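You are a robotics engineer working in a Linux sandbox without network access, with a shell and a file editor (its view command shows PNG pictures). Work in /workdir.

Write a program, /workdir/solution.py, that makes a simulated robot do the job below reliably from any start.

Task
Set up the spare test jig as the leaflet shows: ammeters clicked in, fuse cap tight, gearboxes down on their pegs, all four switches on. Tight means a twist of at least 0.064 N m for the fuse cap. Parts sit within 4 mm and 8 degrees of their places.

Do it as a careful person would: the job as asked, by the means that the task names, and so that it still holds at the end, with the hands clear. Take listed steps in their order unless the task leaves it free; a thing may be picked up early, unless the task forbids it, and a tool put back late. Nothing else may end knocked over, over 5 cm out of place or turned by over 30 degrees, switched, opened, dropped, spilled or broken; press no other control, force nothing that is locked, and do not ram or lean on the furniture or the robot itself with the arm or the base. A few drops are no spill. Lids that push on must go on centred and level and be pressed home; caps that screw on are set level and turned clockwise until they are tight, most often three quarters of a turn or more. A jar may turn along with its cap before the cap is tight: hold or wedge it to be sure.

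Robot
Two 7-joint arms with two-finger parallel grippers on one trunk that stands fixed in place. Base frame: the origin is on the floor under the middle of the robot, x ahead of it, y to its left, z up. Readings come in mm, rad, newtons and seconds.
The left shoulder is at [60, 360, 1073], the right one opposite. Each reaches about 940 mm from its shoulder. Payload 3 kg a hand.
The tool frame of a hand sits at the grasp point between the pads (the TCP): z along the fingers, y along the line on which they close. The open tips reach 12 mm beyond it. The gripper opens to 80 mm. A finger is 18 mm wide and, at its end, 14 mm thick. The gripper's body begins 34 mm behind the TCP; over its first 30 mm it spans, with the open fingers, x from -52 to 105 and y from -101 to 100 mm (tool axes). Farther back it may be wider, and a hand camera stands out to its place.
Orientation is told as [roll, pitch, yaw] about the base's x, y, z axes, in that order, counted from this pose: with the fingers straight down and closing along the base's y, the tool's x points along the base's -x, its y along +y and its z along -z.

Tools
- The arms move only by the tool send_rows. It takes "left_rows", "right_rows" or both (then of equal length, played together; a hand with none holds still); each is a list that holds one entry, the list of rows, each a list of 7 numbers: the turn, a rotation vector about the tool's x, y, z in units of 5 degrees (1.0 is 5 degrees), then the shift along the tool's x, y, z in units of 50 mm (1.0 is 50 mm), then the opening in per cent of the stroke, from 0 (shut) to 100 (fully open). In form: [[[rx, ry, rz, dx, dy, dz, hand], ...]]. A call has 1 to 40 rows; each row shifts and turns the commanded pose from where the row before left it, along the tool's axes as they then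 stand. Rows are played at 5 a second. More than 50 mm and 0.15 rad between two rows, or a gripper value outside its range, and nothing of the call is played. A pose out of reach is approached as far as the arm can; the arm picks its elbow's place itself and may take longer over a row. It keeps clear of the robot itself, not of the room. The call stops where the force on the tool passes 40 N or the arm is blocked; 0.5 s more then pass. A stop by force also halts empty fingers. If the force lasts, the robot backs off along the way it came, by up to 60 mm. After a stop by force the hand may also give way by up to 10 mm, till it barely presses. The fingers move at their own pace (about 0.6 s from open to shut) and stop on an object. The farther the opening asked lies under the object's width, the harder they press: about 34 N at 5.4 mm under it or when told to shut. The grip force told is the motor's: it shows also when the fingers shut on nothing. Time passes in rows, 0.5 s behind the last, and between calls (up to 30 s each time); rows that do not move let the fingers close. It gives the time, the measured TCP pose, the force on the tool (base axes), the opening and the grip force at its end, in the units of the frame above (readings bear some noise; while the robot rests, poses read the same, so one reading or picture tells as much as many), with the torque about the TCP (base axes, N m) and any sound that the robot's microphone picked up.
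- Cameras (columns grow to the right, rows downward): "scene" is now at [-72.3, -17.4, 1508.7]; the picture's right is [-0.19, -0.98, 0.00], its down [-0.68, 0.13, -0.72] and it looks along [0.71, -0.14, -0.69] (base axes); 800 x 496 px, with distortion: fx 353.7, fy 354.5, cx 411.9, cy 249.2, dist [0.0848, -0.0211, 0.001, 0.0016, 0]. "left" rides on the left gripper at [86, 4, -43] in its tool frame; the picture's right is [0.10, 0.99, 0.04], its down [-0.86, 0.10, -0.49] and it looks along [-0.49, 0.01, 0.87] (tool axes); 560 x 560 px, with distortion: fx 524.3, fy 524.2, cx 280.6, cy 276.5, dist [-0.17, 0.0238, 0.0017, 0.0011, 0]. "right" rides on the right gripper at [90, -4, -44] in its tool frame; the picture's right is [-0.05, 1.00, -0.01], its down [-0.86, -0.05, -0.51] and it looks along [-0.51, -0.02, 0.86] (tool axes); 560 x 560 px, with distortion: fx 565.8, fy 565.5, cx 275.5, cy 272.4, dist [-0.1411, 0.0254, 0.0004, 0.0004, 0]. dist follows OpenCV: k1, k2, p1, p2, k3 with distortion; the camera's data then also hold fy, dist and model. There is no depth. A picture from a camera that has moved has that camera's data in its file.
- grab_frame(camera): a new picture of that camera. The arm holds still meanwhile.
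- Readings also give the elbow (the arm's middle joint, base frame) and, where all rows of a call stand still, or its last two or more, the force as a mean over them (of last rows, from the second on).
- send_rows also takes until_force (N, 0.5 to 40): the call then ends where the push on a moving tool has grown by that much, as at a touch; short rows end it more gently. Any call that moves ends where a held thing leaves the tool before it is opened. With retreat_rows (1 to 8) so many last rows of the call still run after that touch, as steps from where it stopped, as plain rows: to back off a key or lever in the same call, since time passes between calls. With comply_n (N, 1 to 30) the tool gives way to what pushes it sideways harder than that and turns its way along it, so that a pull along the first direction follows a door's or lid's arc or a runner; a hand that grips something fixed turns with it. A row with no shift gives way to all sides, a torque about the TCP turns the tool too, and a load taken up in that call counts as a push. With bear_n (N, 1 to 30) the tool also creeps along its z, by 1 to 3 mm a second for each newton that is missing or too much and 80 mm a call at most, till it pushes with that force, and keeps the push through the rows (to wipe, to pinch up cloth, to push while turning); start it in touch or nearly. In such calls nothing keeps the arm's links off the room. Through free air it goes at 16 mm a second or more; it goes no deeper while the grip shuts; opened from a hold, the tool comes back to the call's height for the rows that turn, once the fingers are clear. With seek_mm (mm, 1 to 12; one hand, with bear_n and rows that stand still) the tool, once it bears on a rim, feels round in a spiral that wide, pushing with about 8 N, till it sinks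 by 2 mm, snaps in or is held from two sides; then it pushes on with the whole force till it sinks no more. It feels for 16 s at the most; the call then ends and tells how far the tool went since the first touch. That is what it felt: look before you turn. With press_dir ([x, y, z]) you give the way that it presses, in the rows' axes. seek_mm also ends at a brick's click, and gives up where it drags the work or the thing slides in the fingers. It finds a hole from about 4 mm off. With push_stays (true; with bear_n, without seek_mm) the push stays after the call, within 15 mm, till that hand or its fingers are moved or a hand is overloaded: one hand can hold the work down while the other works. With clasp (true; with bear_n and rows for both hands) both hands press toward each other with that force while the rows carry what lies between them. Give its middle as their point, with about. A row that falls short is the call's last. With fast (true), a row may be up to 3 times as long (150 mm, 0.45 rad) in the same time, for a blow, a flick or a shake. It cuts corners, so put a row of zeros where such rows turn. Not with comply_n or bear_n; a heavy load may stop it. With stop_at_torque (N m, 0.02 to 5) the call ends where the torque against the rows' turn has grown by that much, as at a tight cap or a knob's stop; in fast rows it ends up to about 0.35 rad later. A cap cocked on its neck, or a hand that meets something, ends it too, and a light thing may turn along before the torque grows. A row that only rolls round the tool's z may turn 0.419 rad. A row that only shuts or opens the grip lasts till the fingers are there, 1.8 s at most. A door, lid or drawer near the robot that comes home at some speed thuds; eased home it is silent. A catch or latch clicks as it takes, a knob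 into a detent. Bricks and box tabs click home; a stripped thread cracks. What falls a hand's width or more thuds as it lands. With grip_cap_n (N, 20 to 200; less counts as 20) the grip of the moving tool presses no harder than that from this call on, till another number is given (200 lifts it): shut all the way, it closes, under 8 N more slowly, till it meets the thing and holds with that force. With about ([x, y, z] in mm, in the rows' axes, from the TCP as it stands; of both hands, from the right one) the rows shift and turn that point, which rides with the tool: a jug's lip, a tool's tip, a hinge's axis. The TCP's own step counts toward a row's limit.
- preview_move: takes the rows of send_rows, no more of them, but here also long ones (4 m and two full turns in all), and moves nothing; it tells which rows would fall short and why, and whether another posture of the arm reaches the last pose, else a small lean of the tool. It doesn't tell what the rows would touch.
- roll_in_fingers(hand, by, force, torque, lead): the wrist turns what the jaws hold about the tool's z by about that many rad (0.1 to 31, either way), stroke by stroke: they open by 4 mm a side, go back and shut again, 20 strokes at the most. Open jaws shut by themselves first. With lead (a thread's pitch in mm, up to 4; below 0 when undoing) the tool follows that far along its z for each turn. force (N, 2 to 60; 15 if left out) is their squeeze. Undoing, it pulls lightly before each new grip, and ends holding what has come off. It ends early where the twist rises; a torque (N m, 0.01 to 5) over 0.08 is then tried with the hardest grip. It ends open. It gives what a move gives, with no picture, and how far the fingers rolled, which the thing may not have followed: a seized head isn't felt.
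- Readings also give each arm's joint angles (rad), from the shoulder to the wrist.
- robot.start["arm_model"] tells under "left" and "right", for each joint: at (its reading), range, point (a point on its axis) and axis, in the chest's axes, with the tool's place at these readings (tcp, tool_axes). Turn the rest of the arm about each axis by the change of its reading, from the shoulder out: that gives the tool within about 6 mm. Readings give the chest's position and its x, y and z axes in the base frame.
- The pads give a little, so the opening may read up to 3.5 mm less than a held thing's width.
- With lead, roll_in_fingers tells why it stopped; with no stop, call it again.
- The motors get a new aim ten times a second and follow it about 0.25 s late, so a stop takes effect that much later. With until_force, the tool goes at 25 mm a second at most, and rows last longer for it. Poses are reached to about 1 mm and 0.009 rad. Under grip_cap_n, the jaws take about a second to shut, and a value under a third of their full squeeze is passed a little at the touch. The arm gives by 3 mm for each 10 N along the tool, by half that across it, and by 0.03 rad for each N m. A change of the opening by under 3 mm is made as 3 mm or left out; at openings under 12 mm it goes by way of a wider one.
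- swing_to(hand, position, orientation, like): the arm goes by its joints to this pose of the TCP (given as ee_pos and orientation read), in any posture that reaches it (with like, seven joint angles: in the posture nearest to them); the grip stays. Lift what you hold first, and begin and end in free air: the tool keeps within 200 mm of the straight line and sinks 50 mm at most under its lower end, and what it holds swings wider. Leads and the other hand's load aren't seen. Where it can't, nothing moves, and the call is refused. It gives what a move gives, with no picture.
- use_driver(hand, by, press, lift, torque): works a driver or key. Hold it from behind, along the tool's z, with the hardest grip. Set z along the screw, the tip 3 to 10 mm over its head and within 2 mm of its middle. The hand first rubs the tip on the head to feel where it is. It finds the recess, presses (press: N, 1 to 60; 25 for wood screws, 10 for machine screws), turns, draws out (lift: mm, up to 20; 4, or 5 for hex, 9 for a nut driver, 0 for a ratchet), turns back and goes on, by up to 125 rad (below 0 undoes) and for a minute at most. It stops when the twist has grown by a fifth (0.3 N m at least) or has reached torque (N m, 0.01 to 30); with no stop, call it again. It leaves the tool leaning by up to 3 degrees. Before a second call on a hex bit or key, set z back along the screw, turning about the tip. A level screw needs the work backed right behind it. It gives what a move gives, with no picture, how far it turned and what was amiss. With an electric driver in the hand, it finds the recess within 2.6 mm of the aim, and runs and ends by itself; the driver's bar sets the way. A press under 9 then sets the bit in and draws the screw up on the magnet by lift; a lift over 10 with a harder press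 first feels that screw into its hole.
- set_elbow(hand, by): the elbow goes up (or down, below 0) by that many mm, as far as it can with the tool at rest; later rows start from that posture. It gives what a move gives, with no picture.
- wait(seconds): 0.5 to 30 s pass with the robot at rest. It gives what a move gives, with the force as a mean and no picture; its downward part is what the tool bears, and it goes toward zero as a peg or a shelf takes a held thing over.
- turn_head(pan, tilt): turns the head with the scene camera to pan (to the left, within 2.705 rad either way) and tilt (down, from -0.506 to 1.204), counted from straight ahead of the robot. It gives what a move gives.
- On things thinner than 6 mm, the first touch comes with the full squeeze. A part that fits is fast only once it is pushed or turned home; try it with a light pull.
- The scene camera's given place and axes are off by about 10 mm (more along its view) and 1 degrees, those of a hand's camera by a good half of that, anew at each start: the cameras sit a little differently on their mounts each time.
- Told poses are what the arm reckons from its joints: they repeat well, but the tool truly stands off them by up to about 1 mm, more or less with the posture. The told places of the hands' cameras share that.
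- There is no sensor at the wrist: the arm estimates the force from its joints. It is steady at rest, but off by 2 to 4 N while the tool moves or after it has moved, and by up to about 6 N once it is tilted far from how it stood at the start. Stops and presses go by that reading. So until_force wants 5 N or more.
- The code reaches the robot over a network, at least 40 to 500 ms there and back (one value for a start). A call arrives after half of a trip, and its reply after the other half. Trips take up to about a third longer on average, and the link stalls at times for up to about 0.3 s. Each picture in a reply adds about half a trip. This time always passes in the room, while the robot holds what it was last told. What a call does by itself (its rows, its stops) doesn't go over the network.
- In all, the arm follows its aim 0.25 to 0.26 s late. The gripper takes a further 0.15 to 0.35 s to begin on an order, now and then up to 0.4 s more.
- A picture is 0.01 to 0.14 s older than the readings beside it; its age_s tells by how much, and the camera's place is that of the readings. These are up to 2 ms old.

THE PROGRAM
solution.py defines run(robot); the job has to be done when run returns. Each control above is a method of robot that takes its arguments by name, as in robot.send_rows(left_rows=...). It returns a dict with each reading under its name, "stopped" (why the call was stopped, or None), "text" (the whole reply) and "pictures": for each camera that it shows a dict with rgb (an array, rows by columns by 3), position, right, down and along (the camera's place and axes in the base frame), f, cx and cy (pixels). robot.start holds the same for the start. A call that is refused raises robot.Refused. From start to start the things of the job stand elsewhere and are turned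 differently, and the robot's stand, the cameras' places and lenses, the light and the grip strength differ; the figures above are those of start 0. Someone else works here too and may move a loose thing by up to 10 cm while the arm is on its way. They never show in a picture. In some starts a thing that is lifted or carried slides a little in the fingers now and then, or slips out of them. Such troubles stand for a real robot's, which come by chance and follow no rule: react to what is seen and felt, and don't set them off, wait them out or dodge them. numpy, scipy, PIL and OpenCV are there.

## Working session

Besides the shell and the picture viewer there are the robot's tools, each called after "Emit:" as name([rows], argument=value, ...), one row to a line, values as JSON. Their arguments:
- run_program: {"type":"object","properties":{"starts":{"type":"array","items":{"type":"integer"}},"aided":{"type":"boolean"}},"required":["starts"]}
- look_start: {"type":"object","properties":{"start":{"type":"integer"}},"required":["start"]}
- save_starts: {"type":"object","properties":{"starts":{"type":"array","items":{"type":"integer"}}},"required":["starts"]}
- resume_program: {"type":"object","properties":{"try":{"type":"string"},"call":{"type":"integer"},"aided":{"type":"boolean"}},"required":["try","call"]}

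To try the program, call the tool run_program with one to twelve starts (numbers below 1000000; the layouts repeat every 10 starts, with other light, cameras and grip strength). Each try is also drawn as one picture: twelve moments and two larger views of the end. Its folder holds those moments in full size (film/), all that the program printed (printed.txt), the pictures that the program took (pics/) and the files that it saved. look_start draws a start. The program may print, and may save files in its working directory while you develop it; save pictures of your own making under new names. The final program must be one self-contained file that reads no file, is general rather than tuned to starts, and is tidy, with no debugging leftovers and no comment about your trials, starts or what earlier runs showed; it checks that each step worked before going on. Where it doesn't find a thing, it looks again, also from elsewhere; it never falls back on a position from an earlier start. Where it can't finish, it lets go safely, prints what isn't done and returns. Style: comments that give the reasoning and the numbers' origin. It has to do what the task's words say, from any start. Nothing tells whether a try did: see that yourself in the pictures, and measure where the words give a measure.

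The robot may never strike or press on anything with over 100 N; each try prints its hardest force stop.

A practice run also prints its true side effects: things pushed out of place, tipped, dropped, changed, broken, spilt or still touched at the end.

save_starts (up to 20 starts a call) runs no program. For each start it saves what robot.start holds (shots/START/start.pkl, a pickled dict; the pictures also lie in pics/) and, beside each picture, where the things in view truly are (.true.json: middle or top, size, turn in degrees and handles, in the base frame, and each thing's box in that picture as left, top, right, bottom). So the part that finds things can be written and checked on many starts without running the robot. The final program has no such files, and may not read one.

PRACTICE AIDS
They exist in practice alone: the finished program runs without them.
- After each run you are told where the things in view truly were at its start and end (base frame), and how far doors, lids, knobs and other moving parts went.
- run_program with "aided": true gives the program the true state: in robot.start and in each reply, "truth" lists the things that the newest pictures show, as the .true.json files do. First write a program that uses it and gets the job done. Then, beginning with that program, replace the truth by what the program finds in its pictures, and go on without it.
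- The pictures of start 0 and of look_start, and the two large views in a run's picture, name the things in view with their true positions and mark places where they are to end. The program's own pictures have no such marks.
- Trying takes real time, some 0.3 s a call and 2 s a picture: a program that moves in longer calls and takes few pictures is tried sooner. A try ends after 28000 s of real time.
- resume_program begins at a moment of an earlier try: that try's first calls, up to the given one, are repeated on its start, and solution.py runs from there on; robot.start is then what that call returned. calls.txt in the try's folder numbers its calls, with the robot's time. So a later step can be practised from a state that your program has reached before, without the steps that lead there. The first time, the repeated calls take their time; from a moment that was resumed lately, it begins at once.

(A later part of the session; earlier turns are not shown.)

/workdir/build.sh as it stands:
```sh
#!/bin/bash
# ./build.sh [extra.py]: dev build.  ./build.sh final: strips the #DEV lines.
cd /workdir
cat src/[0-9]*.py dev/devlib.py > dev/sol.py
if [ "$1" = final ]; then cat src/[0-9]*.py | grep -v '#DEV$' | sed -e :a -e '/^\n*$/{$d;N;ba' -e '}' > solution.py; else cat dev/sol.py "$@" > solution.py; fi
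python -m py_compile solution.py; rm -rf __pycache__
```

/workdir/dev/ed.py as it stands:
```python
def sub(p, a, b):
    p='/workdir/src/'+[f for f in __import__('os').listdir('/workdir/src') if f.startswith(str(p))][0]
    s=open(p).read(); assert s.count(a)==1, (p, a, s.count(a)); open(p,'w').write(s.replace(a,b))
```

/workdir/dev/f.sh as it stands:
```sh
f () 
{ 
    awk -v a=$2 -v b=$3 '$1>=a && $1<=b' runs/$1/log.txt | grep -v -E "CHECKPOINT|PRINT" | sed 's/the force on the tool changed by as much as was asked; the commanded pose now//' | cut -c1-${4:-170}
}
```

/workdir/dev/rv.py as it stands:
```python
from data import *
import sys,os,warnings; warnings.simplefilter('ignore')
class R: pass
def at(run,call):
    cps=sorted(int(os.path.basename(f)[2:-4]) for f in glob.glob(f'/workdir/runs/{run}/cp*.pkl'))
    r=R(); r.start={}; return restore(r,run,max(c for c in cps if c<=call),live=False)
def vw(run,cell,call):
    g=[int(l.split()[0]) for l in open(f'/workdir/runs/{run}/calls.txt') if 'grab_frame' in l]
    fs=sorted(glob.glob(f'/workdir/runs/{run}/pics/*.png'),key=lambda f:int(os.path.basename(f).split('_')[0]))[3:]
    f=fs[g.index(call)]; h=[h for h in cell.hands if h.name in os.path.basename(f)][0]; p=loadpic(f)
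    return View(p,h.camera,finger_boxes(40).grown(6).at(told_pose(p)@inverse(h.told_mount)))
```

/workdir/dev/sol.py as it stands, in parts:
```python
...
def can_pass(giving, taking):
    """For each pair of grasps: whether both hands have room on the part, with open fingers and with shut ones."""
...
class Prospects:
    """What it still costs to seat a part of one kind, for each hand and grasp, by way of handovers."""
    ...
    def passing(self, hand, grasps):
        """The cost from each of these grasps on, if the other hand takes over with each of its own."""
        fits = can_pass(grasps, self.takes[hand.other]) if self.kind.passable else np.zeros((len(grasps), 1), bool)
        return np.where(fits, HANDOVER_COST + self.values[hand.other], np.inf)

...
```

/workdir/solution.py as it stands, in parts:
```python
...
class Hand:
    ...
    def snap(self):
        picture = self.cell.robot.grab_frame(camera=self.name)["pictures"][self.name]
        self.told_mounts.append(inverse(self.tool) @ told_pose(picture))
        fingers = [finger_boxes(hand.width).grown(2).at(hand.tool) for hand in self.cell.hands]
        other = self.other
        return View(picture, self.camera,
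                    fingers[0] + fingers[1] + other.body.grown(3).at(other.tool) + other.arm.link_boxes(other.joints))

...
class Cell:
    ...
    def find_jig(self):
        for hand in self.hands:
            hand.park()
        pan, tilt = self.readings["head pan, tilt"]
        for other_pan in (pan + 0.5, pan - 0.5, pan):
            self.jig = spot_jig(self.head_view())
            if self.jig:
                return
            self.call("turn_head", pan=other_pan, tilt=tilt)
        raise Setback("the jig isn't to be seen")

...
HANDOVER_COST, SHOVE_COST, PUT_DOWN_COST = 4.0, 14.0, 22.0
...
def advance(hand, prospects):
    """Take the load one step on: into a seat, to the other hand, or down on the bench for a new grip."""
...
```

```bash
cd /workdir && for s in 165 175 173 170; do echo == $s; grep -E "PICK gearbox|PUT DOWN|SETBACK|SHOVE|SEAT gearbox" runs/041_start$s/log.txt | cut -c1-105; done; ./build.sh final; awk 'length>120' solution.py | wc -l; grep -cE "note\(|show\(|checkpoint|#DEV" solution.py; python -m pyflakes solution.py 2>&1 | head; diff dev/final_039.py solution.py; cp solution.py dev/final_042.py
```

```text
== 165
49 109s PICK gearbox [-200. 261. 36.] right 12.5 10.0 [[-1. -0. 0. ] [ 0. -0.34 -0.94] [ 0. 25.15 56.81]]
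59 134s PUT DOWN 60 [501.48 20.05 0. ] [0. 0. 1.] 11.8 [47.62 47.62 47.62]
85 188s PUT DOWN 60 [534.45 167.73 24.73] [ 0. -0.97 -0.26] 35.5 [50. 50. 50.]
96 213s SETBACK the ammeter isn't where it was
387 734s PUT DOWN 60 [326.79 25.04 9.68] [0. 1. 0.] 19.9 [18.96 10.02 36.2 ]
527 1007s PICK gearbox [-270. -9. 37.] right 5.0 2.7 [[-1. -0. 0. ] [ 0. -0. -1. ] [ 0. 25.15 50.29]] 26.
535 1025s SEAT gearbox 3 right [ 0.01 0. -1. ]
558 1059s PICK gearbox [-441. 7. 37.] left 6.6 1.844 [[ 1. 0. 0. ] [ 0. 0.17 -0.98] [ 0. 25.15 50.29]] 26
565 1075s SEAT gearbox 0 left [ 0.17 -0.04 -0.98]
590 1112s PICK gearbox [-493. 149. 37.] left 18.3 2.9 [[ 1. 0. 0. ] [ 0. -0.34 -0.94] [ 0. 25.15 50.29]] 
600 1129s PUT DOWN 60 [-486.12 44.73 0. ] [ 0. -0. 1.] 34.3 [48.75 48.75 48.75]
615 1157s PICK gearbox [501. 23. 37.] right 4.2 1.850 [[-1. -0. 0. ] [ 0. -0. -1. ] [ 0. 25.15 50.29]] 26
625 1174s SEAT gearbox 2 right [-0. 0. -1.]
649 1215s PICK gearbox [-490. 45. 37.] left 20.1 1.883 [[ 1. 0. 0. ] [ 0. -0.17 -0.98] [ 0. 25.15 50.29]]
656 1228s PUT DOWN 60 [-491.07 57.95 0. ] [0. 0. 1.] 34.4 [50. 50. 50.]
656 1228s PUT DOWN 300 [-479.33 56.71 0. ] [0. 0. 1.] 33.3 [45.93 45.93 45.93]
656 1228s PUT DOWN 300 [-218.65 52.21 11.23] [ 0. -0.26 0.97] 30.6 [14.05 14.05 14.05]
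656 1228s PUT DOWN 300 [-234.86 28.31 2. ] [-0. 0.26 0.97] 24.0 [6.78 6.78 6.78]
656 1228s PUT DOWN 300 [-472.87 45.8 0. ] [0. 0. 1.] 33.7 [39.4 39.4 39.4]
656 1228s PUT DOWN 300 [-469.34 28.67 0. ] [0. 0. 1.] 34.4 [40.46 40.46 40.46]
656 1228s PUT DOWN 300 [-485.93 41.73 0. ] [0. 0. 1.] 34.3 [49.52 49.52 49.52]
656 1228s PUT DOWN 300 [-479.47 49.21 0. ] [0. 0. 1.] 33.4 [48.15 48.15 48.15]
656 1228s PUT DOWN 300 [-456.95 20.7 0. ] [0. 0. 1.] 33.9 [21.52 21.52 21.52]
672 1272s PICK gearbox [-233. 44. 39.] right 7.3 4.1 [[-1. -0. 0. ] [ 0. -0.34 -0.94] [ 0. 25.15 56.81]] 
681 1292s SEAT gearbox 1 right [-0.33 0.08 -0.94]
== 175
50 99s PICK gearbox [-200. 261. 36.] right 12.4 9.9 [[-1. -0. 0. ] [ 0. -0.34 -0.94] [ 0. 25.17 56.87]] 2
60 122s PUT DOWN 60 [482.18 36.78 0. ] [0. 0. 1.] 11.0 [28.01 28.01 28.01]
448 813s PICK gearbox [-270. -9. 37.] right 5.1 2.7 [[-1. -0. -0. ] [ 0. 0.17 -0.98] [ 0. 25.17 50.34]] 2
459 832s SEAT gearbox 3 right [ 0.17 -0.05 -0.98]
482 865s PICK gearbox [-441. 8. 36.] left 6.6 1.851 [[ 1. 0. 0. ] [ 0. 0.17 -0.98] [ 0. 25.17 50.34]] 26.
491 881s SEAT gearbox 0 left [ 0.17 -0.04 -0.98]
493 885s SETBACK the gearbox slipped out of the fingers
539 948s PICK gearbox [-493. 150. 37.] left 13.6 2.9 [[ 1. 0. 0. ] [ 0. -0.34 -0.94] [ 0. 25.17 50.34]] 2
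569 1005s SEAT gearbox 0 left [ 0.17 -0.04 -0.98]
594 1041s PICK gearbox [482. 39. 36.] right 4.2 1.803 [[-1. -0. 0. ] [ 0. -0. -1. ] [ 0. 25.17 50.34]] 26
601 1056s SEAT gearbox 2 right [ 0. 0. -1.]
624 1090s PICK gearbox [-286. -20. 19.] left 12.6 7.1 [[ 0. 0. 1. ] [ -1. 0. 0. ] [ 7.46 -34.49 36.73]] 6
644 1127s SEAT gearbox 1 right [-0. 0. -1.]
== 173
60 123s PUT DOWN 60 [534.99 146.3 23.43] [0.26 0.97 0. ] 24.8 [36.16 36.16 36.16]
78 220s SETBACK no way to get at the ammeter
84 258s SETBACK no way to get at the ammeter
89 295s SETBACK no way to get at the ammeter
94 332s SETBACK no way to get at the ammeter
151 495s PUT DOWN 60 [462.62 25.33 14.26] [-0. -1. 0.] 21.0 [18.03 18.03 18.03]
467 1137s PICK gearbox [-342. 21. 49.] left 4.4 1.642 [[ 1. 0. 0. ] [ 0. 0.17 -0.98] [ 0. 28.73 57.46]] 2
476 1156s SEAT gearbox 1 left [ 0.17 -0.01 -0.98]
501 1190s PICK gearbox [-289. 135. 48.] left 4.9 2.1 [[ 1. 0. 0. ] [ 0. -0. -1. ] [ 0. 28.73 64.91]] 29.8
511 1206s SEAT gearbox 0 left [-0. 0. -1.]
535 1240s PICK gearbox [-417. 300. 43.] left 14.0 4.9 [[ 1. 0. 0. ] [ 0. -0.87 -0.5 ] [ 0. 28.73 64.91]] 
572 1298s SEAT gearbox 2 left [ 0.17 -0.01 -0.98]
596 1342s PICK gearbox [-189. 265. 41.] left 20.8 11.1 [[ -0.99 -0.03 0.14] [ -0.14 0.2 -0.97] [ -4.29 -4
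631 1408s SEAT gearbox 3 left [ 0.17 -0.01 -0.99]
== 170
304 555s PUT DOWN 60 [521.65 57.82 10.17] [0.17 0.98 0. ] 16.4 [39.02 50. 27.49]
414 809s PICK gearbox [-227. 106. 39.] left 22.0 16.3 [[-0.17 0.04 0.98] [-0.9 -0.41 -0.14] [ 3.6 46.84 3
435 857s SEAT gearbox 3 right [ 0.33 -0.08 -0.94]
459 893s PICK gearbox [-383. 45. 45.] left 6.3 2.6 [[-1. -0. -0. ] [ 0. 0.34 -0.94] [ 0. 26.57 60.02]] 27
469 911s SEAT gearbox 0 left [ 0.34 -0.08 -0.94]
490 941s PICK gearbox [-450. 157. 38.] left 16.3 4.5 [[ 1. 0. 0. ] [ 0. -0.5 -0.87] [ 0. 26.57 53.13]] 27
526 1003s SEAT gearbox 1 left [ 0.33 -0.08 -0.94]
554 1050s PICK gearbox [-297. 215. 45.] left 23.1 7.7 [[ -1. -0. -0. ] [ 0. 0.5 -0.87] [ -2.66 -41.32 49.
561 1063s PUT DOWN 60 [-466.82 116.42 0. ] [ 0. -0. 1.] 36.9 [45.54 45.54 45.54]
576 1091s PICK gearbox [-464. 116. 38.] left 16.2 9.6 [[ 1. 0. 0. ] [ 0. 0.87 -0.5 ] [ -2.66 -40.34 37.39
597 1132s SEAT gearbox 2 right [-0.34 0.08 -0.94]
0
0
python3.13: No module named pyflakes
1943a1944
> NO_GAIN_COST = PUT_DOWN_COST + 8  # for a part laid where it would only have to be picked up and put down again
1953c1954
<     """For each pair of grasps: whether both hands have room on the part, also with open fingers."""
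---
>     """For each pair of grasps: whether both hands have room on the part, with open fingers and with shut ones."""
1957a1959
>     room &= finger_boxes(taking.widths[j]).at(between).gap(finger_boxes(giving.widths[i]), 3) > 2
1995,1996c1997,1999
<     def onward(self, hand, grasps):
<         laying = PUT_DOWN_COST + np.minimum(self.kind.ways_down(grasps)[2].min(0), 30)
---
>     def onward(self, hand, grasps, tries):
>         """The cost from each of these grasps on. Laying a part down counts the more, the oftener it was fetched."""
>         laying = PUT_DOWN_COST + 4 * (tries - 1) + np.minimum(self.kind.ways_down(grasps)[2].min(0), 30)
2001c2004
<         costs, obstacles = np.full(len(poses), PUT_DOWN_COST + 8), self.cell.obstacles()
---
>         costs, obstacles = np.full(len(poses), NO_GAIN_COST), self.cell.obstacles()
2115c2118
<                 totals = costs[best] + (0.7 * prospects.onward(hand, grasps[best]) if prospects else 0)
---
>                 totals = costs[best] + (0.7 * prospects.onward(hand, grasps[best], part.tries) if prospects else 0)
2320,2322c2323,2325
< def put_down(hand, prospects=None):
<     """Lay the load on a free spot of the bench, so that it is easy to take anew."""
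<     cell, part, kind, count = hand.cell, hand.load, hand.load.kind, 5000
---
> def resting_place(hand, prospects, finalists):
>     """Of so many easy spots to lay the load on, the best for going on: (cost, the part's pose, the arm's posture)."""
>     cell, kind, count = hand.cell, hand.load.kind, 5000
2334c2337
<     best = np.argsort(costs)[:60]
---
>     best = np.argsort(costs)[:finalists]
2338c2341,2352
<     if not np.isfinite(costs[k]):
---
>     return costs[k], poses[k], postures[k]
> 
> 
> def put_down(hand, prospects=None):
>     """Lay the load on a free spot of the bench, so that it is easy to take anew."""
>     part, kind, obstacles = hand.load, hand.load.kind, hand.cell.obstacles()
>     places = [resting_place(hand, prospects, 60)]
>     # The easiest spots are much alike. If they have led nowhere, less easy ones are rated too, in several draws.
>     if part.tries > 1 and places[0][0] > NO_GAIN_COST:
>         places += [resting_place(hand, prospects, 300) for _ in range(8)]
>     cost, T, posture = min(places, key=lambda place: place[0])
>     if not np.isfinite(cost):
2340c2354
<     hand.travel(shift(STAND_OFF * EZ) @ poses[k] @ inverse(hand.load_pose), postures[k])
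---
>     hand.travel(shift(STAND_OFF * EZ) @ T @ inverse(hand.load_pose), posture)
2344c2358
<     tool = poses[k] @ inverse(hand.load_pose)
---
>     tool = T @ inverse(hand.load_pose)
```

```bash
cd /workdir && . dev/f.sh; f 041_start165 74 140 200 | grep -v review | head -50; echo; f 041_start173 40 175 200 | grep -vE "review|reach|lift|load|last look" | head -60; for r in runs/03[4-8]_start*3; do echo $r $(grep -c "no way to get" $r/log.txt); done
```

```text
77 172s PICK ammeter [455. 169. 21.] right 10.4 3.0 [[ 1. 0. 0. ] [ 0. 1. 0. ] [ 0. -5.59 10.24]] 59.6 69.6
80 177s   last look 0.867 147.1 0.193
82 181s   reach None [ 0.05 -0.42 0.52] 0.244 [ 1.1 -1.4 0.6]
84 184s   shut 59.6 59.6 35.3 [ 1.1 -0.7 0.2]
84 184s   lift [0. 0. 0.] [-24.77 0.42 60.1 ] [-0.13 -0.13 -0.13 -0.13 -0.13 3.29 5.64 10. 10. 10. 10. 10. ] -93.9
85 188s options [inf inf inf inf] inf
85 188s PUT DOWN 60 [534.45 167.73 24.73] [ 0. -0.97 -0.26] 35.5 [50. 50. 50.]
87 197s     > send_rows ['until_force'] stopped in row 16 (right hand):  
93 208s PICK ammeter [305. 317. 16.] right 11.9 4.7 [[-1. -0. 0. ] [ 0. -0.87 -0.5 ] [ 0. 11.18 31.67]] 59.6 69.6
96 213s   last look 0.034 110.4 0.013
96 213s SETBACK the ammeter isn't where it was
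100 220s     searched 0.857 10.9
100 220s PICK ammeter [559. 170. 14.] right 10.5 3.4 [[ 1. 0. 0. ] [ 0. 0.98 0.17] [ 0. -5.59 42.84]] 59.6 69.6
103 226s   last look 0.986 138.3 0.613
105 230s   reach None [0.06 0.38 0.06] 0.314 [0.6 0.5 1.8]
106 232s   shut 59.6 59.6 35.0 [0.5 0.5 1.8]
106 232s   lift [0. 0. 0.] [ 0. 0. 65.] [ 0.19 0.19 0.19 0.19 0.19 6.69 10. 10. 10. 10. 10. 10. ] -101.7
107 236s options [inf inf inf inf] 10.0
107 236s   meeting [-151.21 78.2 218.77] 13.2
107 236s HANDOVER to left [[ 1. 0. 0. ] [ 0. -0.98 0.17] [ 0. -0.47 10.24]] 59.6
113 249s   load 1 0.770 2.7
115 254s   reach None [-0.01 -0.23 0.34] 0.289 [8. 3.6 0.6]
116 256s   shut 59.8 59.6 35.1 [6.8 3.6 1.3]
118 259s options [inf inf inf inf] 6.0
118 259s   meeting [-161.18 85.52 173.92] 7.8
118 259s HANDOVER to right [[-1. -0. 0. ] [ 0. -0. -1. ] [ 0. -0.47 42.84]] 59.6
118 259s REFUSED swing_to it found no way there; nothing moved
125 271s   load 1 0.938 2.8
127 276s   reach None [-0.18 0.06 0.5 ] 0.541 [ 0.4 -2.6 1.6]
128 278s   shut 59.6 59.6 35.3 [ 0.3 -2.5 0.5]
130 281s options [5.61 2.92 2.22 1.98] 10.0
130 281s SEAT ammeter 3 right [ 0.01 0. -1. ]
138 293s   load 2 0.948 1.838

46 64s jig [578.34 92.7 736.49] 1.064 [0.85 0.74 0.69 0.92 0.87 0.91 0.88 0.93] [ 2 5 4 3 12 15 14 13]
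46 64s jig [578.03 92.8 736.66] 1.064
46 64s   seed gearbox [-408. 296.] 1.210 0.723
46 64s   seed gearbox [-180. 276.] 1.128 0.619
46 64s   seed gearbox [-288. 156.] 0.936 0.603
46 64s   seed gearbox [-348. 16.] 1.013 0.687
46 64s   seed ammeter [296. 260.] 1.168 0.788
46 64s   seed ammeter [404. 160.] 1.149 0.790
46 64s   seed ammeter [536. 36.] 1.005 0.365
46 64s   seed ammeter [196. 284.] 0.651 0.716
46 64s   seed ammeter [212. 344.] 0.728 0.351
46 64s   seed ammeter [116. 288.] 0.607 0.702
46 64s   seed fuse cap [540. 36.] 1.346 0.915
51 101s PICK ammeter [300. 270. 20.] right 22.5 16.1 [[ 0.13 -0.04 0.99] [-0.48 -0.88 0.03] [25.44 20.77 30.94]] 61.9 71.3
59 119s   shut 60.1 61.9 35.9 [ 2.1 1.8 -0.3]
60 123s PUT DOWN 60 [534.99 146.3 23.43] [0.26 0.97 0. ] 24.8 [36.16 36.16 36.16]
68 167s     searched 0.748 0.771 3.6
69 171s     > send_rows ['until_force'] stopped in row 16 (right hand):  
78 220s SETBACK no way to get at the ammeter
84 258s SETBACK no way to get at the ammeter
89 295s SETBACK no way to get at the ammeter
94 332s SETBACK no way to get at the ammeter
94 332s SEARCH 
136 413s     searched 0.800 11.1
136 413s     searched 0.644 7.9
136 413s   seed ammeter [396. 168.] 1.128 0.641
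140 448s PICK ammeter [173. 284. 14.] right 27.8 20.1 [[ 0.15 -0.01 -0.99] [ -0.18 0.98 -0.04] [ 6.82 -21.35 32.32]] 61.9 73.3
150 490s   shut 62.8 61.9 36.0 [1.4 1. 1.6]
151 495s PUT DOWN 60 [462.62 25.33 14.26] [-0. -1. 0.] 21.0 [18.03 18.03 18.03]
158 537s     searched 0.837 0.703 6.2
159 542s     > send_rows ['until_force'] stopped in row 16 (right hand):  
166 588s PICK ammeter [ 92. 300. 27.] right 38.7 31.1 [[-0.98 -0.17 -0. ] [ 0.17 -0.97 -0.15] [-1.74 15.88 43.83]] 68.1 80.0
172 626s   shut 68.6 68.1 35.8 [1.8 1. 0.4]
173 630s options [inf inf inf inf] 10.9
173 630s   meeting [119.37 111.25 187.74] 7.9
173 630s HANDOVER to left [[ 1. 0. 0. ] [ 0. 0. 1. ] [ 0. -0.53 11.7 ]] 68.1
runs/037_start143
runs/038_start153 8grep: runs/037_start143/log.txt: No such file or directory
```

```bash
cd /workdir && for d in runs/03[4-8]_* runs/04[01]_*; do [ -f $d/log.txt ] && awk -v d=$d '/ PICK /{p=$0; k=$4} /options/{o=$0; oc=$1} /PUT DOWN/{if(k=="ammeter" && oc==$1) print d, substr(p,1,70), "|", o}' $d/log.txt; done; cat runs/03[4-8]_*/log.txt runs/04[01]_*/log.txt | grep -c "PICK ammeter"
cd dev; cat > t_pass2.py <<'EOF'
from rv import *
cell=at('041_start165',85); h=cell.carrier; kind=cell.ammeter
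print(can_pass(h.grasp,kind.grasps).sum())
for s in range(12):
    kind.rng=np.random.default_rng(s); p=Prospects(cell,kind).passing(h,h.grasp)[0]; print(np.isfinite(p).sum(),round(p.min(),1),end=' | ')
EOF
python t_pass2.py
```

```text
runs/041_start165 77 172s PICK ammeter [455. 169. 21.] right 10.4 3.0 [[ 1. 0. 0. ] [ 0. | 85 188s options [inf inf inf inf] inf
144
135
1 10.6 | 0 inf | 1 10.6 | 2 10.6 | 1 10.6 | 1 10.6 | 1 10.6 | 1 10.6 | 0 inf | 1 10.6 | 0 inf | 0 inf | 
```

```bash
cd /workdir/dev && python - <<'EOF'
from ed import sub
sub(80, '''def advance(hand, prospects):''', '''def advance(hand):''')
sub(80, '''    seating = prospects.seating(hand, hand.grasp)[..., 0] + hand.load_cost
    passing = prospects.passing(hand, hand.grasp)[0]
''', '''    for _ in range(3):  # the grasps to pass to are a random draw, and few of them may suit this hold
        prospects = Prospects(hand.cell, part.kind)
        seating = prospects.seating(hand, hand.grasp)[..., 0] + hand.load_cost
        passing = prospects.passing(hand, hand.grasp)[0]
        if min(seating.min(), passing.min()) < PUT_DOWN_COST or not part.kind.passable:
            break
''')
sub(80, "advance(hand, Prospects(cell, kind))", "advance(hand)")
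EOF
cd .. && ./build.sh final && grep -n "advance(" solution.py; awk 'length>120' solution.py | wc -l; grep -cE "note\(|show\(|checkpoint|#DEV" solution.py; cp solution.py dev/final_042.py
```

```text
2447:def advance(hand):
2497:                advance(hand)
0
0
```

Emit:
run_program(starts=[180,181,182,183,184,185,186,187,188,189])

```text
start 180: the program ran to its end; ended at 1315 s after 662 calls; force stops 0; side effects: none; picture: runs/042_start180/film.png
truly, at the start (base frame, mm): yellow gearbox middle [750.0, 218.0, 781.0], turned -119.0 degrees; yellow gearbox middle [774.0, 51.0, 775.0], turned 77.0 degrees; yellow gearbox middle [897.0, 95.0, 781.0], turned -100.0 degrees; yellow gearbox middle [872.0, 258.0, 775.0], turned 30.0 degrees; plug-in ammeter middle [699.0, -716.0, 750.0], turned 81.0 degrees; plug-in ammeter middle [564.0, -665.0, 750.0], turned -173.0 degrees; plug-in ammeter middle [692.0, -411.0, 753.0], turned -100.0 degrees; plug-in ammeter middle [494.0, -526.0, 750.0], turned -23.0 degrees; fuse cap middle [675.0, -472.0, 752.0], turned 13.0 degrees; spare jig first switch middle [652.0, 11.0, 799.0], turned to -0.0 degrees (shut 0.0, open 32.0); spare jig fourth switch middle [585.0, -278.0, 799.0], turned to -0.0 degrees (shut 0.0, open 32.0); spare jig second switch middle [630.0, -85.0, 799.0], turned to -0.0 degrees (shut 0.0, open 32.0); spare jig third switch middle [608.0, -182.0, 799.0], turned to -0.0 degrees (shut 0.0, open 32.0)
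truly, at the end (base frame, mm): yellow gearbox middle [751.0, -27.0, 844.0], turned -103.0 degrees; yellow gearbox middle [682.0, -315.0, 844.0], turned -103.0 degrees; yellow gearbox middle [705.0, -219.0, 844.0], turned -102.0 degrees; yellow gearbox middle [729.0, -124.0, 844.0], turned -103.0 degrees; plug-in ammeter middle [849.0, -47.0, 820.0], turned -104.0 degrees; plug-in ammeter middle [782.0, -336.0, 820.0], turned -103.0 degrees; plug-in ammeter middle [827.0, -143.0, 820.0], turned -103.0 degrees; plug-in ammeter middle [805.0, -239.0, 820.0], turned -103.0 degrees; fuse cap middle [578.0, -372.0, 803.0], turned 84.0 degrees
truly, parts that move: spare jig first switch turns from 0 (shut) to 32 (open) degrees: -0 at the start, -0 to 32 on the way, 32 at the end; spare jig fourth switch turns from 0 (shut) to 32 (open) degrees: -0 at the start, -0 to 32 on the way, 32 at the end; spare jig second switch turns from 0 (shut) to 32 (open) degrees: -0 at the start, -0 to 32 on the way, 32 at the end; spare jig third switch turns from 0 (shut) to 32 (open) degrees: -0 at the start, -0 to 32 on the way, 32 at the end

start 181: the program ran to its end; ended at 1388 s after 645 calls; force stops 0; side effects: none; picture: runs/042_start181/film.png
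truly, at the start (base frame, mm): yellow gearbox middle [820.0, 284.0, 775.0], turned -102.0 degrees; yellow gearbox middle [694.0, 300.0, 778.0], turned 90.0 degrees; yellow gearbox middle [917.0, 215.0, 775.0], turned 174.0 degrees; yellow gearbox middle [925.0, 484.0, 775.0], turned 165.0 degrees; plug-in ammeter middle [900.0, -372.0, 753.0], turned -170.0 degrees; plug-in ammeter middle [729.0, -195.0, 749.0], turned 86.0 degrees; plug-in ammeter middle [789.0, -304.0, 765.0], turned 105.0 degrees; plug-in ammeter middle [547.0, -241.0, 749.0], turned 151.0 degrees; fuse cap middle [656.0, -194.0, 745.0], turned 57.0 degrees; spare jig first switch middle [635.0, 242.0, 800.0], turned to -0.0 degrees (shut 0.0, open 32.0); spare jig second switch middle [625.0, 141.0, 800.0], turned to -0.0 degrees (shut 0.0, open 32.0); spare jig third switch middle [615.0, 40.0, 800.0], turned to -0.0 degrees (shut 0.0, open 32.0); spare jig fourth switch middle [605.0, -60.0, 800.0], turned to -0.0 degrees (shut 0.0, open 32.0)
truly, at the end (base frame, mm): yellow gearbox middle [741.0, 216.0, 846.0], turned -96.0 degrees; yellow gearbox middle [721.0, 15.0, 846.0], turned -96.0 degrees; yellow gearbox middle [730.0, 116.0, 846.0], turned -96.0 degrees; yellow gearbox middle [711.0, -86.0, 846.0], turned -97.0 degrees; plug-in ammeter middle [823.0, 7.0, 821.0], turned -96.0 degrees; plug-in ammeter middle [813.0, -93.0, 821.0], turned -96.0 degrees; plug-in ammeter middle [833.0, 108.0, 821.0], turned -96.0 degrees; plug-in ammeter middle [843.0, 209.0, 821.0], turned -95.0 degrees; fuse cap middle [610.0, -157.0, 803.0], turned -103.0 degrees
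truly, parts that move: spare jig first switch turns from 0 (shut) to 32 (open) degrees: -0 at the start, -0 to 32 on the way, 32 at the end; spare jig second switch turns from 0 (shut) to 32 (open) degrees: -0 at the start, -0 to 32 on the way, 32 at the end; spare jig third switch turns from 0 (shut) to 32 (open) degrees: -0 at the start, -0 to 32 on the way, 32 at the end; spare jig fourth switch turns from 0 (shut) to 32 (open) degrees: -0 at the start, -0 to 32 on the way, 32 at the end

start 182: the program ran to its end; ended at 1463 s after 623 calls; force stops 0; side effects: none; picture: runs/042_start182/film.png
truly, at the start (base frame, mm): yellow gearbox middle [714.0, 625.0, 781.0], turned 126.0 degrees; yellow gearbox middle [773.0, 427.0, 788.0], turned 15.0 degrees; yellow gearbox middle [916.0, 399.0, 781.0], turned -5.0 degrees; yellow gearbox middle [913.0, 602.0, 781.0], turned -133.0 degrees; plug-in ammeter middle [666.0, -154.0, 779.0], turned 135.0 degrees; plug-in ammeter middle [526.0, -235.0, 755.0], turned -112.0 degrees; plug-in ammeter middle [680.0, -105.0, 758.0], turned -167.0 degrees; plug-in ammeter middle [774.0, -353.0, 758.0], turned 87.0 degrees; fuse cap middle [547.0, -77.0, 751.0], turned 89.0 degrees; spare jig first switch middle [620.0, 333.0, 807.0], turned to -0.0 degrees (shut 0.0, open 32.0); spare jig fourth switch middle [589.0, 19.0, 807.0], turned to -0.0 degrees (shut 0.0, open 32.0); spare jig second switch middle [610.0, 229.0, 807.0], turned to -0.0 degrees (shut 0.0, open 32.0); spare jig third switch middle [600.0, 124.0, 807.0], turned to -0.0 degrees (shut 0.0, open 32.0); meter holder middle [697.0, -228.0, 756.0], turned -96.0 degrees; gearbox holder middle [758.0, 468.0, 747.0], turned -100.0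 degrees
truly, at the end (base frame, mm): yellow gearbox middle [728.0, 307.0, 855.0], turned -95.0 degrees; yellow gearbox middle [707.0, 98.0, 855.0], turned -97.0 degrees; yellow gearbox middle [718.0, 202.0, 855.0], turned -95.0 degrees; yellow gearbox middle [698.0, -7.0, 855.0], turned -96.0 degrees; plug-in ammeter middle [826.0, 195.0, 829.0], turned -95.0 degrees; plug-in ammeter middle [836.0, 299.0, 829.0], turned -95.0 degrees; plug-in ammeter middle [805.0, -15.0, 829.0], turned -95.0 degrees; plug-in ammeter middle [815.0, 90.0, 829.0], turned -95.0 degrees; fuse cap middle [595.0, -81.0, 811.0], turned -78.0 degrees
truly, parts that move: spare jig first switch turns from 0 (shut) to 32 (open) degrees: -0 at the start, -0 to 32 on the way, 32 at the end; spare jig fourth switch turns from 0 (shut) to 32 (open) degrees: -0 at the start, -0 to 32 on the way, 32 at the end; spare jig second switch turns from 0 (shut) to 32 (open) degrees: -0 at the start, -0 to 32 on the way, 32 at the end; spare jig third switch turns from 0 (shut) to 32 (open) degrees: -0 at the start, -0 to 32 on the way, 32 at the end
Trying again: no way to get at the ammeter.
Trying again: no way to get at the ammeter.

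start 183: the program ran to its end; ended at 1728 s after 773 calls; force stops 0; side effects: rj fuse on the floor; picture: runs/042_start183/film.png
truly, at the start (base frame, mm): yellow gearbox middle [733.0, 372.0, 784.0], turned 86.0 degrees; yellow gearbox middle [622.0, 433.0, 784.0], turned 25.0 degrees; yellow gearbox middle [907.0, 488.0, 779.0], turned 117.0 degrees; yellow gearbox middle [856.0, 265.0, 778.0], turned -171.0 degrees; plug-in ammeter middle [706.0, -317.0, 765.0], turned 92.0 degrees; plug-in ammeter middle [849.0, -98.0, 751.0], turned 172.0 degrees; plug-in ammeter middle [871.0, -20.0, 762.0], turned 86.0 degrees; plug-in ammeter middle [826.0, -225.0, 757.0], turned 151.0 degrees; fuse cap middle [585.0, -442.0, 747.0], turned 62.0 degrees; spare jig second switch middle [579.0, 159.0, 804.0], turned to -0.0 degrees (shut 0.0, open 32.0); spare jig first switch middle [587.0, 266.0, 804.0], turned to -0.0 degrees (shut 0.0, open 32.0); spare jig fourth switch middle [565.0, -53.0, 804.0], turned to -0.0 degrees (shut 0.0, open 32.0); spare jig third switch middle [572.0, 53.0, 804.0], turned to -0.0 degrees (shut 0.0, open 32.0); meter holder middle [731.0, -305.0, 752.0], turned -88.0 degrees
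truly, at the end (base frame, mm): yellow gearbox middle [733.0, 372.0, 784.0], turned 86.0 degrees; yellow gearbox middle [622.0, 433.0, 784.0], turned 25.0 degrees; yellow gearbox middle [907.0, 488.0, 779.0], turned 117.0 degrees; yellow gearbox middle [856.0, 265.0, 778.0], turned -171.0 degrees; plug-in ammeter middle [806.0, 238.0, 826.0], turned -93.0 degrees; plug-in ammeter middle [792.0, 25.0, 826.0], turned -94.0 degrees; plug-in ammeter middle [784.0, -81.0, 826.0], turned -94.0 degrees; plug-in ammeter middle [799.0, 131.0, 826.0], turned -94.0 degrees; fuse cap middle [369.0, -315.0, 7.0], turned -16.0 degrees
truly, parts that move: spare jig second switch turns from 0 (shut) to 32 (open) degrees: -0 at the start, -0 to -0 on the way, -0 at the end; spare jig first switch turns from 0 (shut) to 32 (open) degrees: -0 at the start, -0 to -0 on the way, -0 at the end; spare jig fourth switch turns from 0 (shut) to 32 (open) degrees: -0 at the start, -0 to -0 on the way, -0 at the end; spare jig third switch turns from 0 (shut) to 32 (open) degrees: -0 at the start, -0 to -0 on the way, -0 at the end
Trying again: the ammeter has slid too far for this handover.
Trying again: the fingers met something on the way in.
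Trying again: the fingers met something on the way in.
Trying again: the ammeter has slid too far for this handover.
Trying again: the ammeter has slid in the fingers.
Trying again: the ammeter has slid too far for this handover.
Trying again: the ammeter has slid too far for this handover.
Trying again: the fuse cap slipped out of the fingers.
Giving up: no way was found to seat every fuse cap. Not done: screwing the fuse cap tight, setting the gearboxes on their pegs, checking the parts over, switching on.

start 184: the program ran to its end; ended at 1164 s after 631 calls; force stops 0; side effects: none; picture: runs/042_start184/film.png
truly, at the start (base frame, mm): yellow gearbox middle [566.0, 461.0, 774.0], turned 83.0 degrees; yellow gearbox middle [578.0, 290.0, 780.0], turned -80.0 degrees; yellow gearbox middle [879.0, 330.0, 774.0], turned 145.0 degrees; yellow gearbox middle [613.0, 243.0, 778.0], turned -82.0 degrees; plug-in ammeter middle [847.0, -249.0, 756.0], turned 150.0 degrees; plug-in ammeter middle [738.0, -483.0, 750.0], turned 97.0 degrees; plug-in ammeter middle [596.0, -323.0, 747.0], turned -63.0 degrees; plug-in ammeter middle [866.0, -466.0, 753.0], turned -100.0 degrees; fuse cap middle [760.0, -383.0, 749.0], turned -16.0 degrees; spare jig fourth switch middle [591.0, -140.0, 801.0], turned to -0.0 degrees (shut 0.0, open 32.0); spare jig second switch middle [565.0, 75.0, 801.0], turned to -0.0 degrees (shut 0.0, open 32.0); gearbox holder middle [662.0, 349.0, 738.0], turned -80.0 degrees
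truly, at the end (base frame, mm): yellow gearbox middle [693.0, -35.0, 850.0], turned -84.0 degrees; yellow gearbox middle [680.0, 73.0, 850.0], turned -83.0 degrees; yellow gearbox middle [705.0, -142.0, 850.0], turned -83.0 degrees; yellow gearbox middle [668.0, 179.0, 850.0], turned -84.0 degrees; plug-in ammeter middle [814.0, -126.0, 823.0], turned -83.0 degrees; plug-in ammeter middle [789.0, 88.0, 823.0], turned -83.0 degrees; plug-in ammeter middle [776.0, 195.0, 823.0], turned -82.0 degrees; plug-in ammeter middle [802.0, -19.0, 823.0], turned -83.0 degrees; fuse cap middle [618.0, -239.0, 804.0], turned -70.0 degrees
truly, parts that move: spare jig fourth switch turns from 0 (shut) to 32 (open) degrees: -0 at the start, -0 to 32 on the way, 32 at the end; spare jig second switch turns from 0 (shut) to 32 (open) degrees: -0 at the start, -0 to 32 on the way, 32 at the end; spare jig first switch turns from 0 (shut) to 32 (open) degrees: -0 at the start, -0 to 32 on the way, 32 at the end; spare jig third switch turns from 0 (shut) to 32 (open) degrees: -0 at the start, -0 to 32 on the way, 32 at the end
Trying again: the gearbox isn't where it was.

start 185: the program ran to its end; ended at 1323 s after 730 calls; force stops 0; side effects: none; picture: runs/042_start185/film.png
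truly, at the start (base frame, mm): yellow gearbox middle [694.0, 229.0, 784.0], turned 8.0 degrees; yellow gearbox middle [640.0, 66.0, 784.0], turned 29.0 degrees; yellow gearbox middle [888.0, -63.0, 784.0], turned 115.0 degrees; yellow gearbox middle [844.0, 248.0, 784.0], turned 56.0 degrees; plug-in ammeter middle [832.0, -568.0, 764.0], turned -120.0 degrees; plug-in ammeter middle [762.0, -717.0, 764.0], turned 148.0 degrees; plug-in ammeter middle [814.0, -664.0, 764.0], turned 172.0 degrees; plug-in ammeter middle [655.0, -681.0, 768.0], turned 90.0 degrees; fuse cap middle [501.0, -585.0, 757.0], turned 7.0 degrees; spare jig first switch middle [620.0, -52.0, 807.0], turned to -0.0 degrees (shut 0.0, open 32.0); spare jig second switch middle [600.0, -142.0, 807.0], turned to -0.0 degrees (shut 0.0, open 32.0); spare jig third switch middle [579.0, -233.0, 807.0], turned to -0.0 degrees (shut 0.0, open 32.0); meter holder middle [685.0, -606.0, 762.0], turned -97.0 degrees
truly, at the end (base frame, mm): yellow gearbox middle [713.0, -87.0, 850.0], turned -103.0 degrees; yellow gearbox middle [652.0, -359.0, 850.0], turned -102.0 degrees; yellow gearbox middle [672.0, -268.0, 850.0], turned -101.0 degrees; yellow gearbox middle [693.0, -178.0, 850.0], turned -103.0 degrees; plug-in ammeter middle [744.0, -378.0, 827.0], turned -102.0 degrees; plug-in ammeter middle [765.0, -287.0, 827.0], turned -103.0 degrees; plug-in ammeter middle [786.0, -196.0, 827.0], turned -103.0 degrees; plug-in ammeter middle [806.0, -105.0, 827.0], turned -103.0 degrees; fuse cap middle [552.0, -412.0, 811.0], turned -174.0 degrees
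truly, parts that move: spare jig first switch turns from 0 (shut) to 32 (open) degrees: -0 at the start, -0 to 32 on the way, 32 at the end; spare jig second switch turns from 0 (shut) to 32 (open) degrees: -0 at the start, -0 to 32 on the way, 32 at the end; spare jig third switch turns from 0 (shut) to 32 (open) degrees: -0 at the start, -0 to 32 on the way, 32 at the end; spare jig fourth switch turns from 0 (shut) to 32 (open) degrees: -0 at the start, -0 to 32 on the way, 32 at the end
Trying again: the fuse cap has slid too far in the fingers.

start 186: the program ran to its end; ended at 1341 s after 643 calls; force stops 0; side effects: none; picture: runs/042_start186/film.png
truly, at the start (base frame, mm): yellow gearbox middle [750.0, 416.0, 778.0], turned -8.0 degrees; yellow gearbox middle [663.0, 369.0, 771.0], turned 138.0 degrees; yellow gearbox middle [918.0, 421.0, 771.0], turned -101.0 degrees; yellow gearbox middle [710.0, 634.0, 771.0], turned 178.0 degrees; plug-in ammeter middle [788.0, -398.0, 747.0], turned -2.0 degrees; plug-in ammeter middle [641.0, -349.0, 747.0], turned 176.0 degrees; plug-in ammeter middle [930.0, -328.0, 751.0], turned -150.0 degrees; plug-in ammeter middle [664.0, -417.0, 747.0], turned 46.0 degrees; fuse cap middle [917.0, -252.0, 744.0], turned -2.0 degrees; spare jig first switch middle [622.0, 281.0, 794.0], turned to -0.0 degrees (shut 0.0, open 32.0); spare jig second switch middle [627.0, 188.0, 794.0], turned to -0.0 degrees (shut 0.0, open 32.0); spare jig third switch middle [632.0, 95.0, 794.0], turned to -0.0 degrees (shut 0.0, open 32.0); spare jig fourth switch middle [637.0, 2.0, 794.0], turned to -0.0 degrees (shut 0.0, open 32.0); meter holder middle [784.0, -277.0, 748.0], turned -77.0 degrees
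truly, at the end (base frame, mm): yellow gearbox middle [721.0, 273.0, 837.0], turned -88.0 degrees; yellow gearbox middle [730.0, 86.0, 837.0], turned -88.0 degrees; yellow gearbox middle [735.0, -8.0, 837.0], turned -87.0 degrees; yellow gearbox middle [726.0, 180.0, 837.0], turned -87.0 degrees; plug-in ammeter middle [821.0, 187.0, 814.0], turned -87.0 degrees; plug-in ammeter middle [826.0, 93.0, 814.0], turned -87.0 degrees; plug-in ammeter middle [830.0, 0.0, 814.0], turned -87.0 degrees; plug-in ammeter middle [816.0, 280.0, 814.0], turned -87.0 degrees; fuse cap middle [654.0, -85.0, 797.0], turned -14.0 degrees
truly, parts that move: spare jig first switch turns from 0 (shut) to 32 (open) degrees: -0 at the start, -0 to 32 on the way, 32 at the end; spare jig second switch turns from 0 (shut) to 32 (open) degrees: -0 at the start, -0 to 32 on the way, 32 at the end; spare jig third switch turns from 0 (shut) to 32 (open) degrees: -0 at the start, -0 to 32 on the way, 32 at the end; spare jig fourth switch turns from 0 (shut) to 32 (open) degrees: -0 at the start, -0 to 32 on the way, 32 at the end

start 187: the program ran to its end; ended at 1187 s after 622 calls; force stops 0; side effects: none; picture: runs/042_start187/film.png
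truly, at the start (base frame, mm): yellow gearbox middle [743.0, 419.0, 771.0], turned 6.0 degrees; yellow gearbox middle [580.0, 202.0, 771.0], turned 29.0 degrees; yellow gearbox middle [925.0, 320.0, 777.0], turned 75.0 degrees; yellow gearbox middle [856.0, 67.0, 771.0], turned -6.0 degrees; plug-in ammeter middle [594.0, -557.0, 749.0], turned 126.0 degrees; plug-in ammeter middle [716.0, -551.0, 751.0], turned 23.0 degrees; plug-in ammeter middle [674.0, -312.0, 749.0], turned -108.0 degrees; plug-in ammeter middle [788.0, -378.0, 750.0], turned 38.0 degrees; fuse cap middle [915.0, -432.0, 742.0], turned 45.0 degrees; spare jig first switch middle [589.0, 108.0, 796.0], turned to -0.0 degrees (shut 0.0, open 32.0); spare jig second switch middle [579.0, 8.0, 796.0], turned to -0.0 degrees (shut 0.0, open 32.0); spare jig fourth switch middle [558.0, -192.0, 796.0], turned to -0.0 degrees (shut 0.0, open 32.0); spare jig third switch middle [568.0, -92.0, 796.0], turned to -0.0 degrees (shut 0.0, open 32.0); meter holder middle [639.0, -447.0, 747.0], turned -96.0 degrees
truly, at the end (base frame, mm): yellow gearbox middle [683.0, -17.0, 842.0], turned -97.0 degrees; yellow gearbox middle [693.0, 83.0, 842.0], turned -96.0 degrees; yellow gearbox middle [672.0, -117.0, 842.0], turned -97.0 degrees; yellow gearbox middle [662.0, -218.0, 842.0], turned -96.0 degrees; plug-in ammeter middle [796.0, 75.0, 817.0], turned -95.0 degrees; plug-in ammeter middle [785.0, -25.0, 817.0], turned -96.0 degrees; plug-in ammeter middle [764.0, -226.0, 817.0], turned -96.0 degrees; plug-in ammeter middle [775.0, -125.0, 817.0], turned -96.0 degrees; fuse cap middle [563.0, -288.0, 799.0], turned -152.0 degrees
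truly, parts that move: spare jig first switch turns from 0 (shut) to 32 (open) degrees: -0 at the start, -0 to 32 on the way, 32 at the end; spare jig second switch turns from 0 (shut) to 32 (open) degrees: -0 at the start, -0 to 32 on the way, 32 at the end; spare jig fourth switch turns from 0 (shut) to 32 (open) degrees: -0 at the start, -0 to 32 on the way, 32 at the end; spare jig third switch turns from 0 (shut) to 32 (open) degrees: -0 at the start, -0 to 32 on the way, 32 at the end

start 188: the program ran to its end; ended at 1503 s after 779 calls; force stops 0; side effects: none; picture: runs/042_start188/film.png
truly, at the start (base frame, mm): yellow gearbox middle [790.0, 478.0, 786.0], turned -85.0 degrees; yellow gearbox middle [700.0, 333.0, 786.0], turned 105.0 degrees; yellow gearbox middle [922.0, 461.0, 786.0], turned 18.0 degrees; yellow gearbox middle [940.0, 250.0, 786.0], turned -101.0 degrees; plug-in ammeter middle [678.0, -466.0, 759.0], turned 76.0 degrees; plug-in ammeter middle [664.0, -316.0, 777.0], turned -173.0 degrees; plug-in ammeter middle [791.0, -399.0, 765.0], turned 129.0 degrees; plug-in ammeter middle [876.0, -295.0, 763.0], turned 121.0 degrees; fuse cap middle [626.0, -444.0, 764.0], turned -115.0 degrees; spare jig second switch middle [660.0, 131.0, 813.0], turned to -0.0 degrees (shut 0.0, open 32.0); spare jig first switch middle [682.0, 237.0, 813.0], turned to -0.0 degrees (shut 0.0, open 32.0); spare jig third switch middle [638.0, 25.0, 813.0], turned to -0.0 degrees (shut 0.0, open 32.0); spare jig fourth switch middle [616.0, -81.0, 813.0], turned to -0.0 degrees (shut 0.0, open 32.0); meter holder middle [705.0, -338.0, 760.0], turned -103.0 degrees
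truly, at the end (base frame, mm): yellow gearbox middle [747.0, -13.0, 862.0], turned -102.0 degrees; yellow gearbox middle [768.0, 93.0, 862.0], turned -101.0 degrees; yellow gearbox middle [724.0, -119.0, 862.0], turned -102.0 degrees; yellow gearbox middle [790.0, 199.0, 862.0], turned -103.0 degrees; plug-in ammeter middle [855.0, -33.0, 836.0], turned -102.0 degrees; plug-in ammeter middle [833.0, -139.0, 836.0], turned -102.0 degrees; plug-in ammeter middle [899.0, 179.0, 836.0], turned -101.0 degrees; plug-in ammeter middle [877.0, 73.0, 836.0], turned -102.0 degrees; fuse cap middle [610.0, -183.0, 817.0], turned -50.0 degrees
truly, parts that move: spare jig second switch turns from 0 (shut) to 32 (open) degrees: -0 at the start, -0 to 32 on the way, 32 at the end; spare jig first switch turns from 0 (shut) to 32 (open) degrees: -0 at the start, -0 to 32 on the way, 32 at the end; spare jig third switch turns from 0 (shut) to 32 (open) degrees: -0 at the start, -0 to 32 on the way, 32 at the end; spare jig fourth switch turns from 0 (shut) to 32 (open) degrees: -0 at the start, -0 to 32 on the way, 32 at the end
Trying again: the ammeter isn't where it was.
Trying again: the ammeter didn't go into its seat.
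Trying again: the ammeter didn't go into its seat.

start 189: the program ran to its end; ended at 1124 s after 594 calls; force stops 0; side effects: none; picture: runs/042_start189/film.png
truly, at the start (base frame, mm): yellow gearbox middle [821.0, 204.0, 789.0], turned 80.0 degrees; yellow gearbox middle [653.0, 339.0, 788.0], turned -171.0 degrees; yellow gearbox middle [728.0, 445.0, 788.0], turned -92.0 degrees; yellow gearbox middle [861.0, 420.0, 788.0], turned 74.0 degrees; plug-in ammeter middle [665.0, -537.0, 766.0], turned 103.0 degrees; plug-in ammeter middle [898.0, -472.0, 761.0], turned -178.0 degrees; plug-in ammeter middle [544.0, -494.0, 761.0], turned 76.0 degrees; plug-in ammeter middle [909.0, -377.0, 761.0], turned -4.0 degrees; fuse cap middle [835.0, -296.0, 757.0], turned 67.0 degrees; spare jig first switch middle [638.0, 175.0, 814.0], turned to -0.0 degrees (shut 0.0, open 32.0); spare jig fourth switch middle [567.0, -133.0, 814.0], turned to -0.0 degrees (shut 0.0, open 32.0); spare jig second switch middle [614.0, 73.0, 814.0], turned to -0.0 degrees (shut 0.0, open 32.0); spare jig third switch middle [591.0, -30.0, 814.0], turned to -0.0 degrees (shut 0.0, open 32.0); meter holder middle [720.0, -448.0, 762.0], turned -99.0 degrees
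truly, at the end (base frame, mm): yellow gearbox middle [672.0, -172.0, 861.0], turned -105.0 degrees; yellow gearbox middle [744.0, 135.0, 861.0], turned -104.0 degrees; yellow gearbox middle [720.0, 33.0, 861.0], turned -103.0 degrees; yellow gearbox middle [696.0, -71.0, 861.0], turned -103.0 degrees; plug-in ammeter middle [824.0, 11.0, 835.0], turned -103.0 degrees; plug-in ammeter middle [777.0, -194.0, 835.0], turned -103.0 degrees; plug-in ammeter middle [848.0, 114.0, 835.0], turned -103.0 degrees; plug-in ammeter middle [800.0, -92.0, 835.0], turned -103.0 degrees; fuse cap middle [559.0, -233.0, 817.0], turned -151.0 degrees
truly, parts that move: spare jig first switch turns from 0 (shut) to 32 (open) degrees: -0 at the start, -0 to 32 on the way, 32 at the end; spare jig fourth switch turns from 0 (shut) to 32 (open) degrees: -0 at the start, -0 to 32 on the way, 32 at the end; spare jig second switch turns from 0 (shut) to 32 (open) degrees: -0 at the start, -0 to 32 on the way, 32 at the end; spare jig third switch turns from 0 (shut) to 32 (open) degrees: -0 at the start, -0 to 32 on the way, 32 at the end
```

```bash
cd /workdir && ls runs/042_start183/film; python - <<'EOF'
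import glob,cv2,numpy as np
ims=[]
for s in range(180,190):
    im=cv2.imread(f'runs/042_start{s}/film.png'); h,w=im.shape[:2]
    fs=sorted(glob.glob(f'runs/042_start{s}/film/*'))
    e=cv2.imread(fs[-1]); e=cv2.resize(e,(520,int(520*e.shape[0]/e.shape[1]))); cv2.putText(e,str(s),(5,25),0,0.9,(0,0,255),2); ims.append(e)
ims+= [np.zeros_like(ims[0])]*2
cv2.imwrite('dev/ends042.jpg',np.vstack([np.hstack(ims[i:i+3]) for i in range(0,12,3)]))
EOF
awk '{print $4}' runs/042_start183/calls.txt | sed 's/send_rows/r/;s/grab_frame/G/;s/swing_to/S/;s/turn_head/H/' | tr -d '\n' | fold -w 100 | nl -v0; cmp solution.py dev/final_042.py && cmp solution.py runs/042_start183/solution.py && echo same
```

```text
00_0s.png
01_23s.png
02_59s.png
03_173s.png
04_285s.png
05_396s.png
06_588s.png
07_729s.png
08_1003s.png
09_1263s.png
10_1639s.png
11_1728s.png
     0	SSGSGSGSGSGSGSGSGSGSGSGSSGSGSGSGSGSGSGSGSGSGSSGSGrSGrrrrrSSSSSGSSGGrrrSSSGSGrSGrrrrrSSGSGrSSGrrrrrrr
     1	SSGSGrSSGrrrrrSSSSSrSGGSSrSGGrrrSrSGGrrrSSrSSGGSSSSGSSGGSSrSSGGSSrSGGSSSSGSGGrrrSSSGSGrSGrrrrrSrSGGr
     2	rrrrrrrSSSGSGGrrrrrGGrrrrGGSSGSGrSGrrrrSSrSGGrrrrrrrSSSSSSGSGGrrGGrrrGGSSGSGrSGrrrrrSrSSGGrrrrrrrSSS
     3	SGSGGrrrrrGGrrrrGGSSGSGrSGrrrrrSSrSGGrrrrrrSSSSSSSGSGGrrrrrGGrrrGGSSSGSGrSGrrrrrSSrSSGSGSGSGSGSGSGSG
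     4	SGSGSSSGSGSGSGSGSGSGSGSGSGSSGSGSGSGSGSGSGSGSGSGSSGSGSGSGSGSGSGSGSGSGSGSGSGSSGSGSGSGSGSGSGSGSGSGSSGSG
     5	SGSGSGSGSGSGSGSGSSGSGSGSGSGSGSGSGSGSGSSGSGSGSGSGSGSGSGSGSGSGSGSGSSGSGSGSGSGSGSGSGSGSGSSGSGSGSGSGSGSG
     6	SGSGSGSGSGSGSSGSGSGSSGSGSGSGSGSSSGSGSGSGSGSGSGSGSGSGSSGSGSGSGSGSGSGSGSGSGSSGSGSGSGSGSGSGSGSGSGSSGSGS
     7	GSGSGSGSGSGSGSGSGSGSGSGSGSGSSGSGSGSGSGSGSGSGSGSGSSGSGSGSGSGSGSGSGSGSGS
same
```

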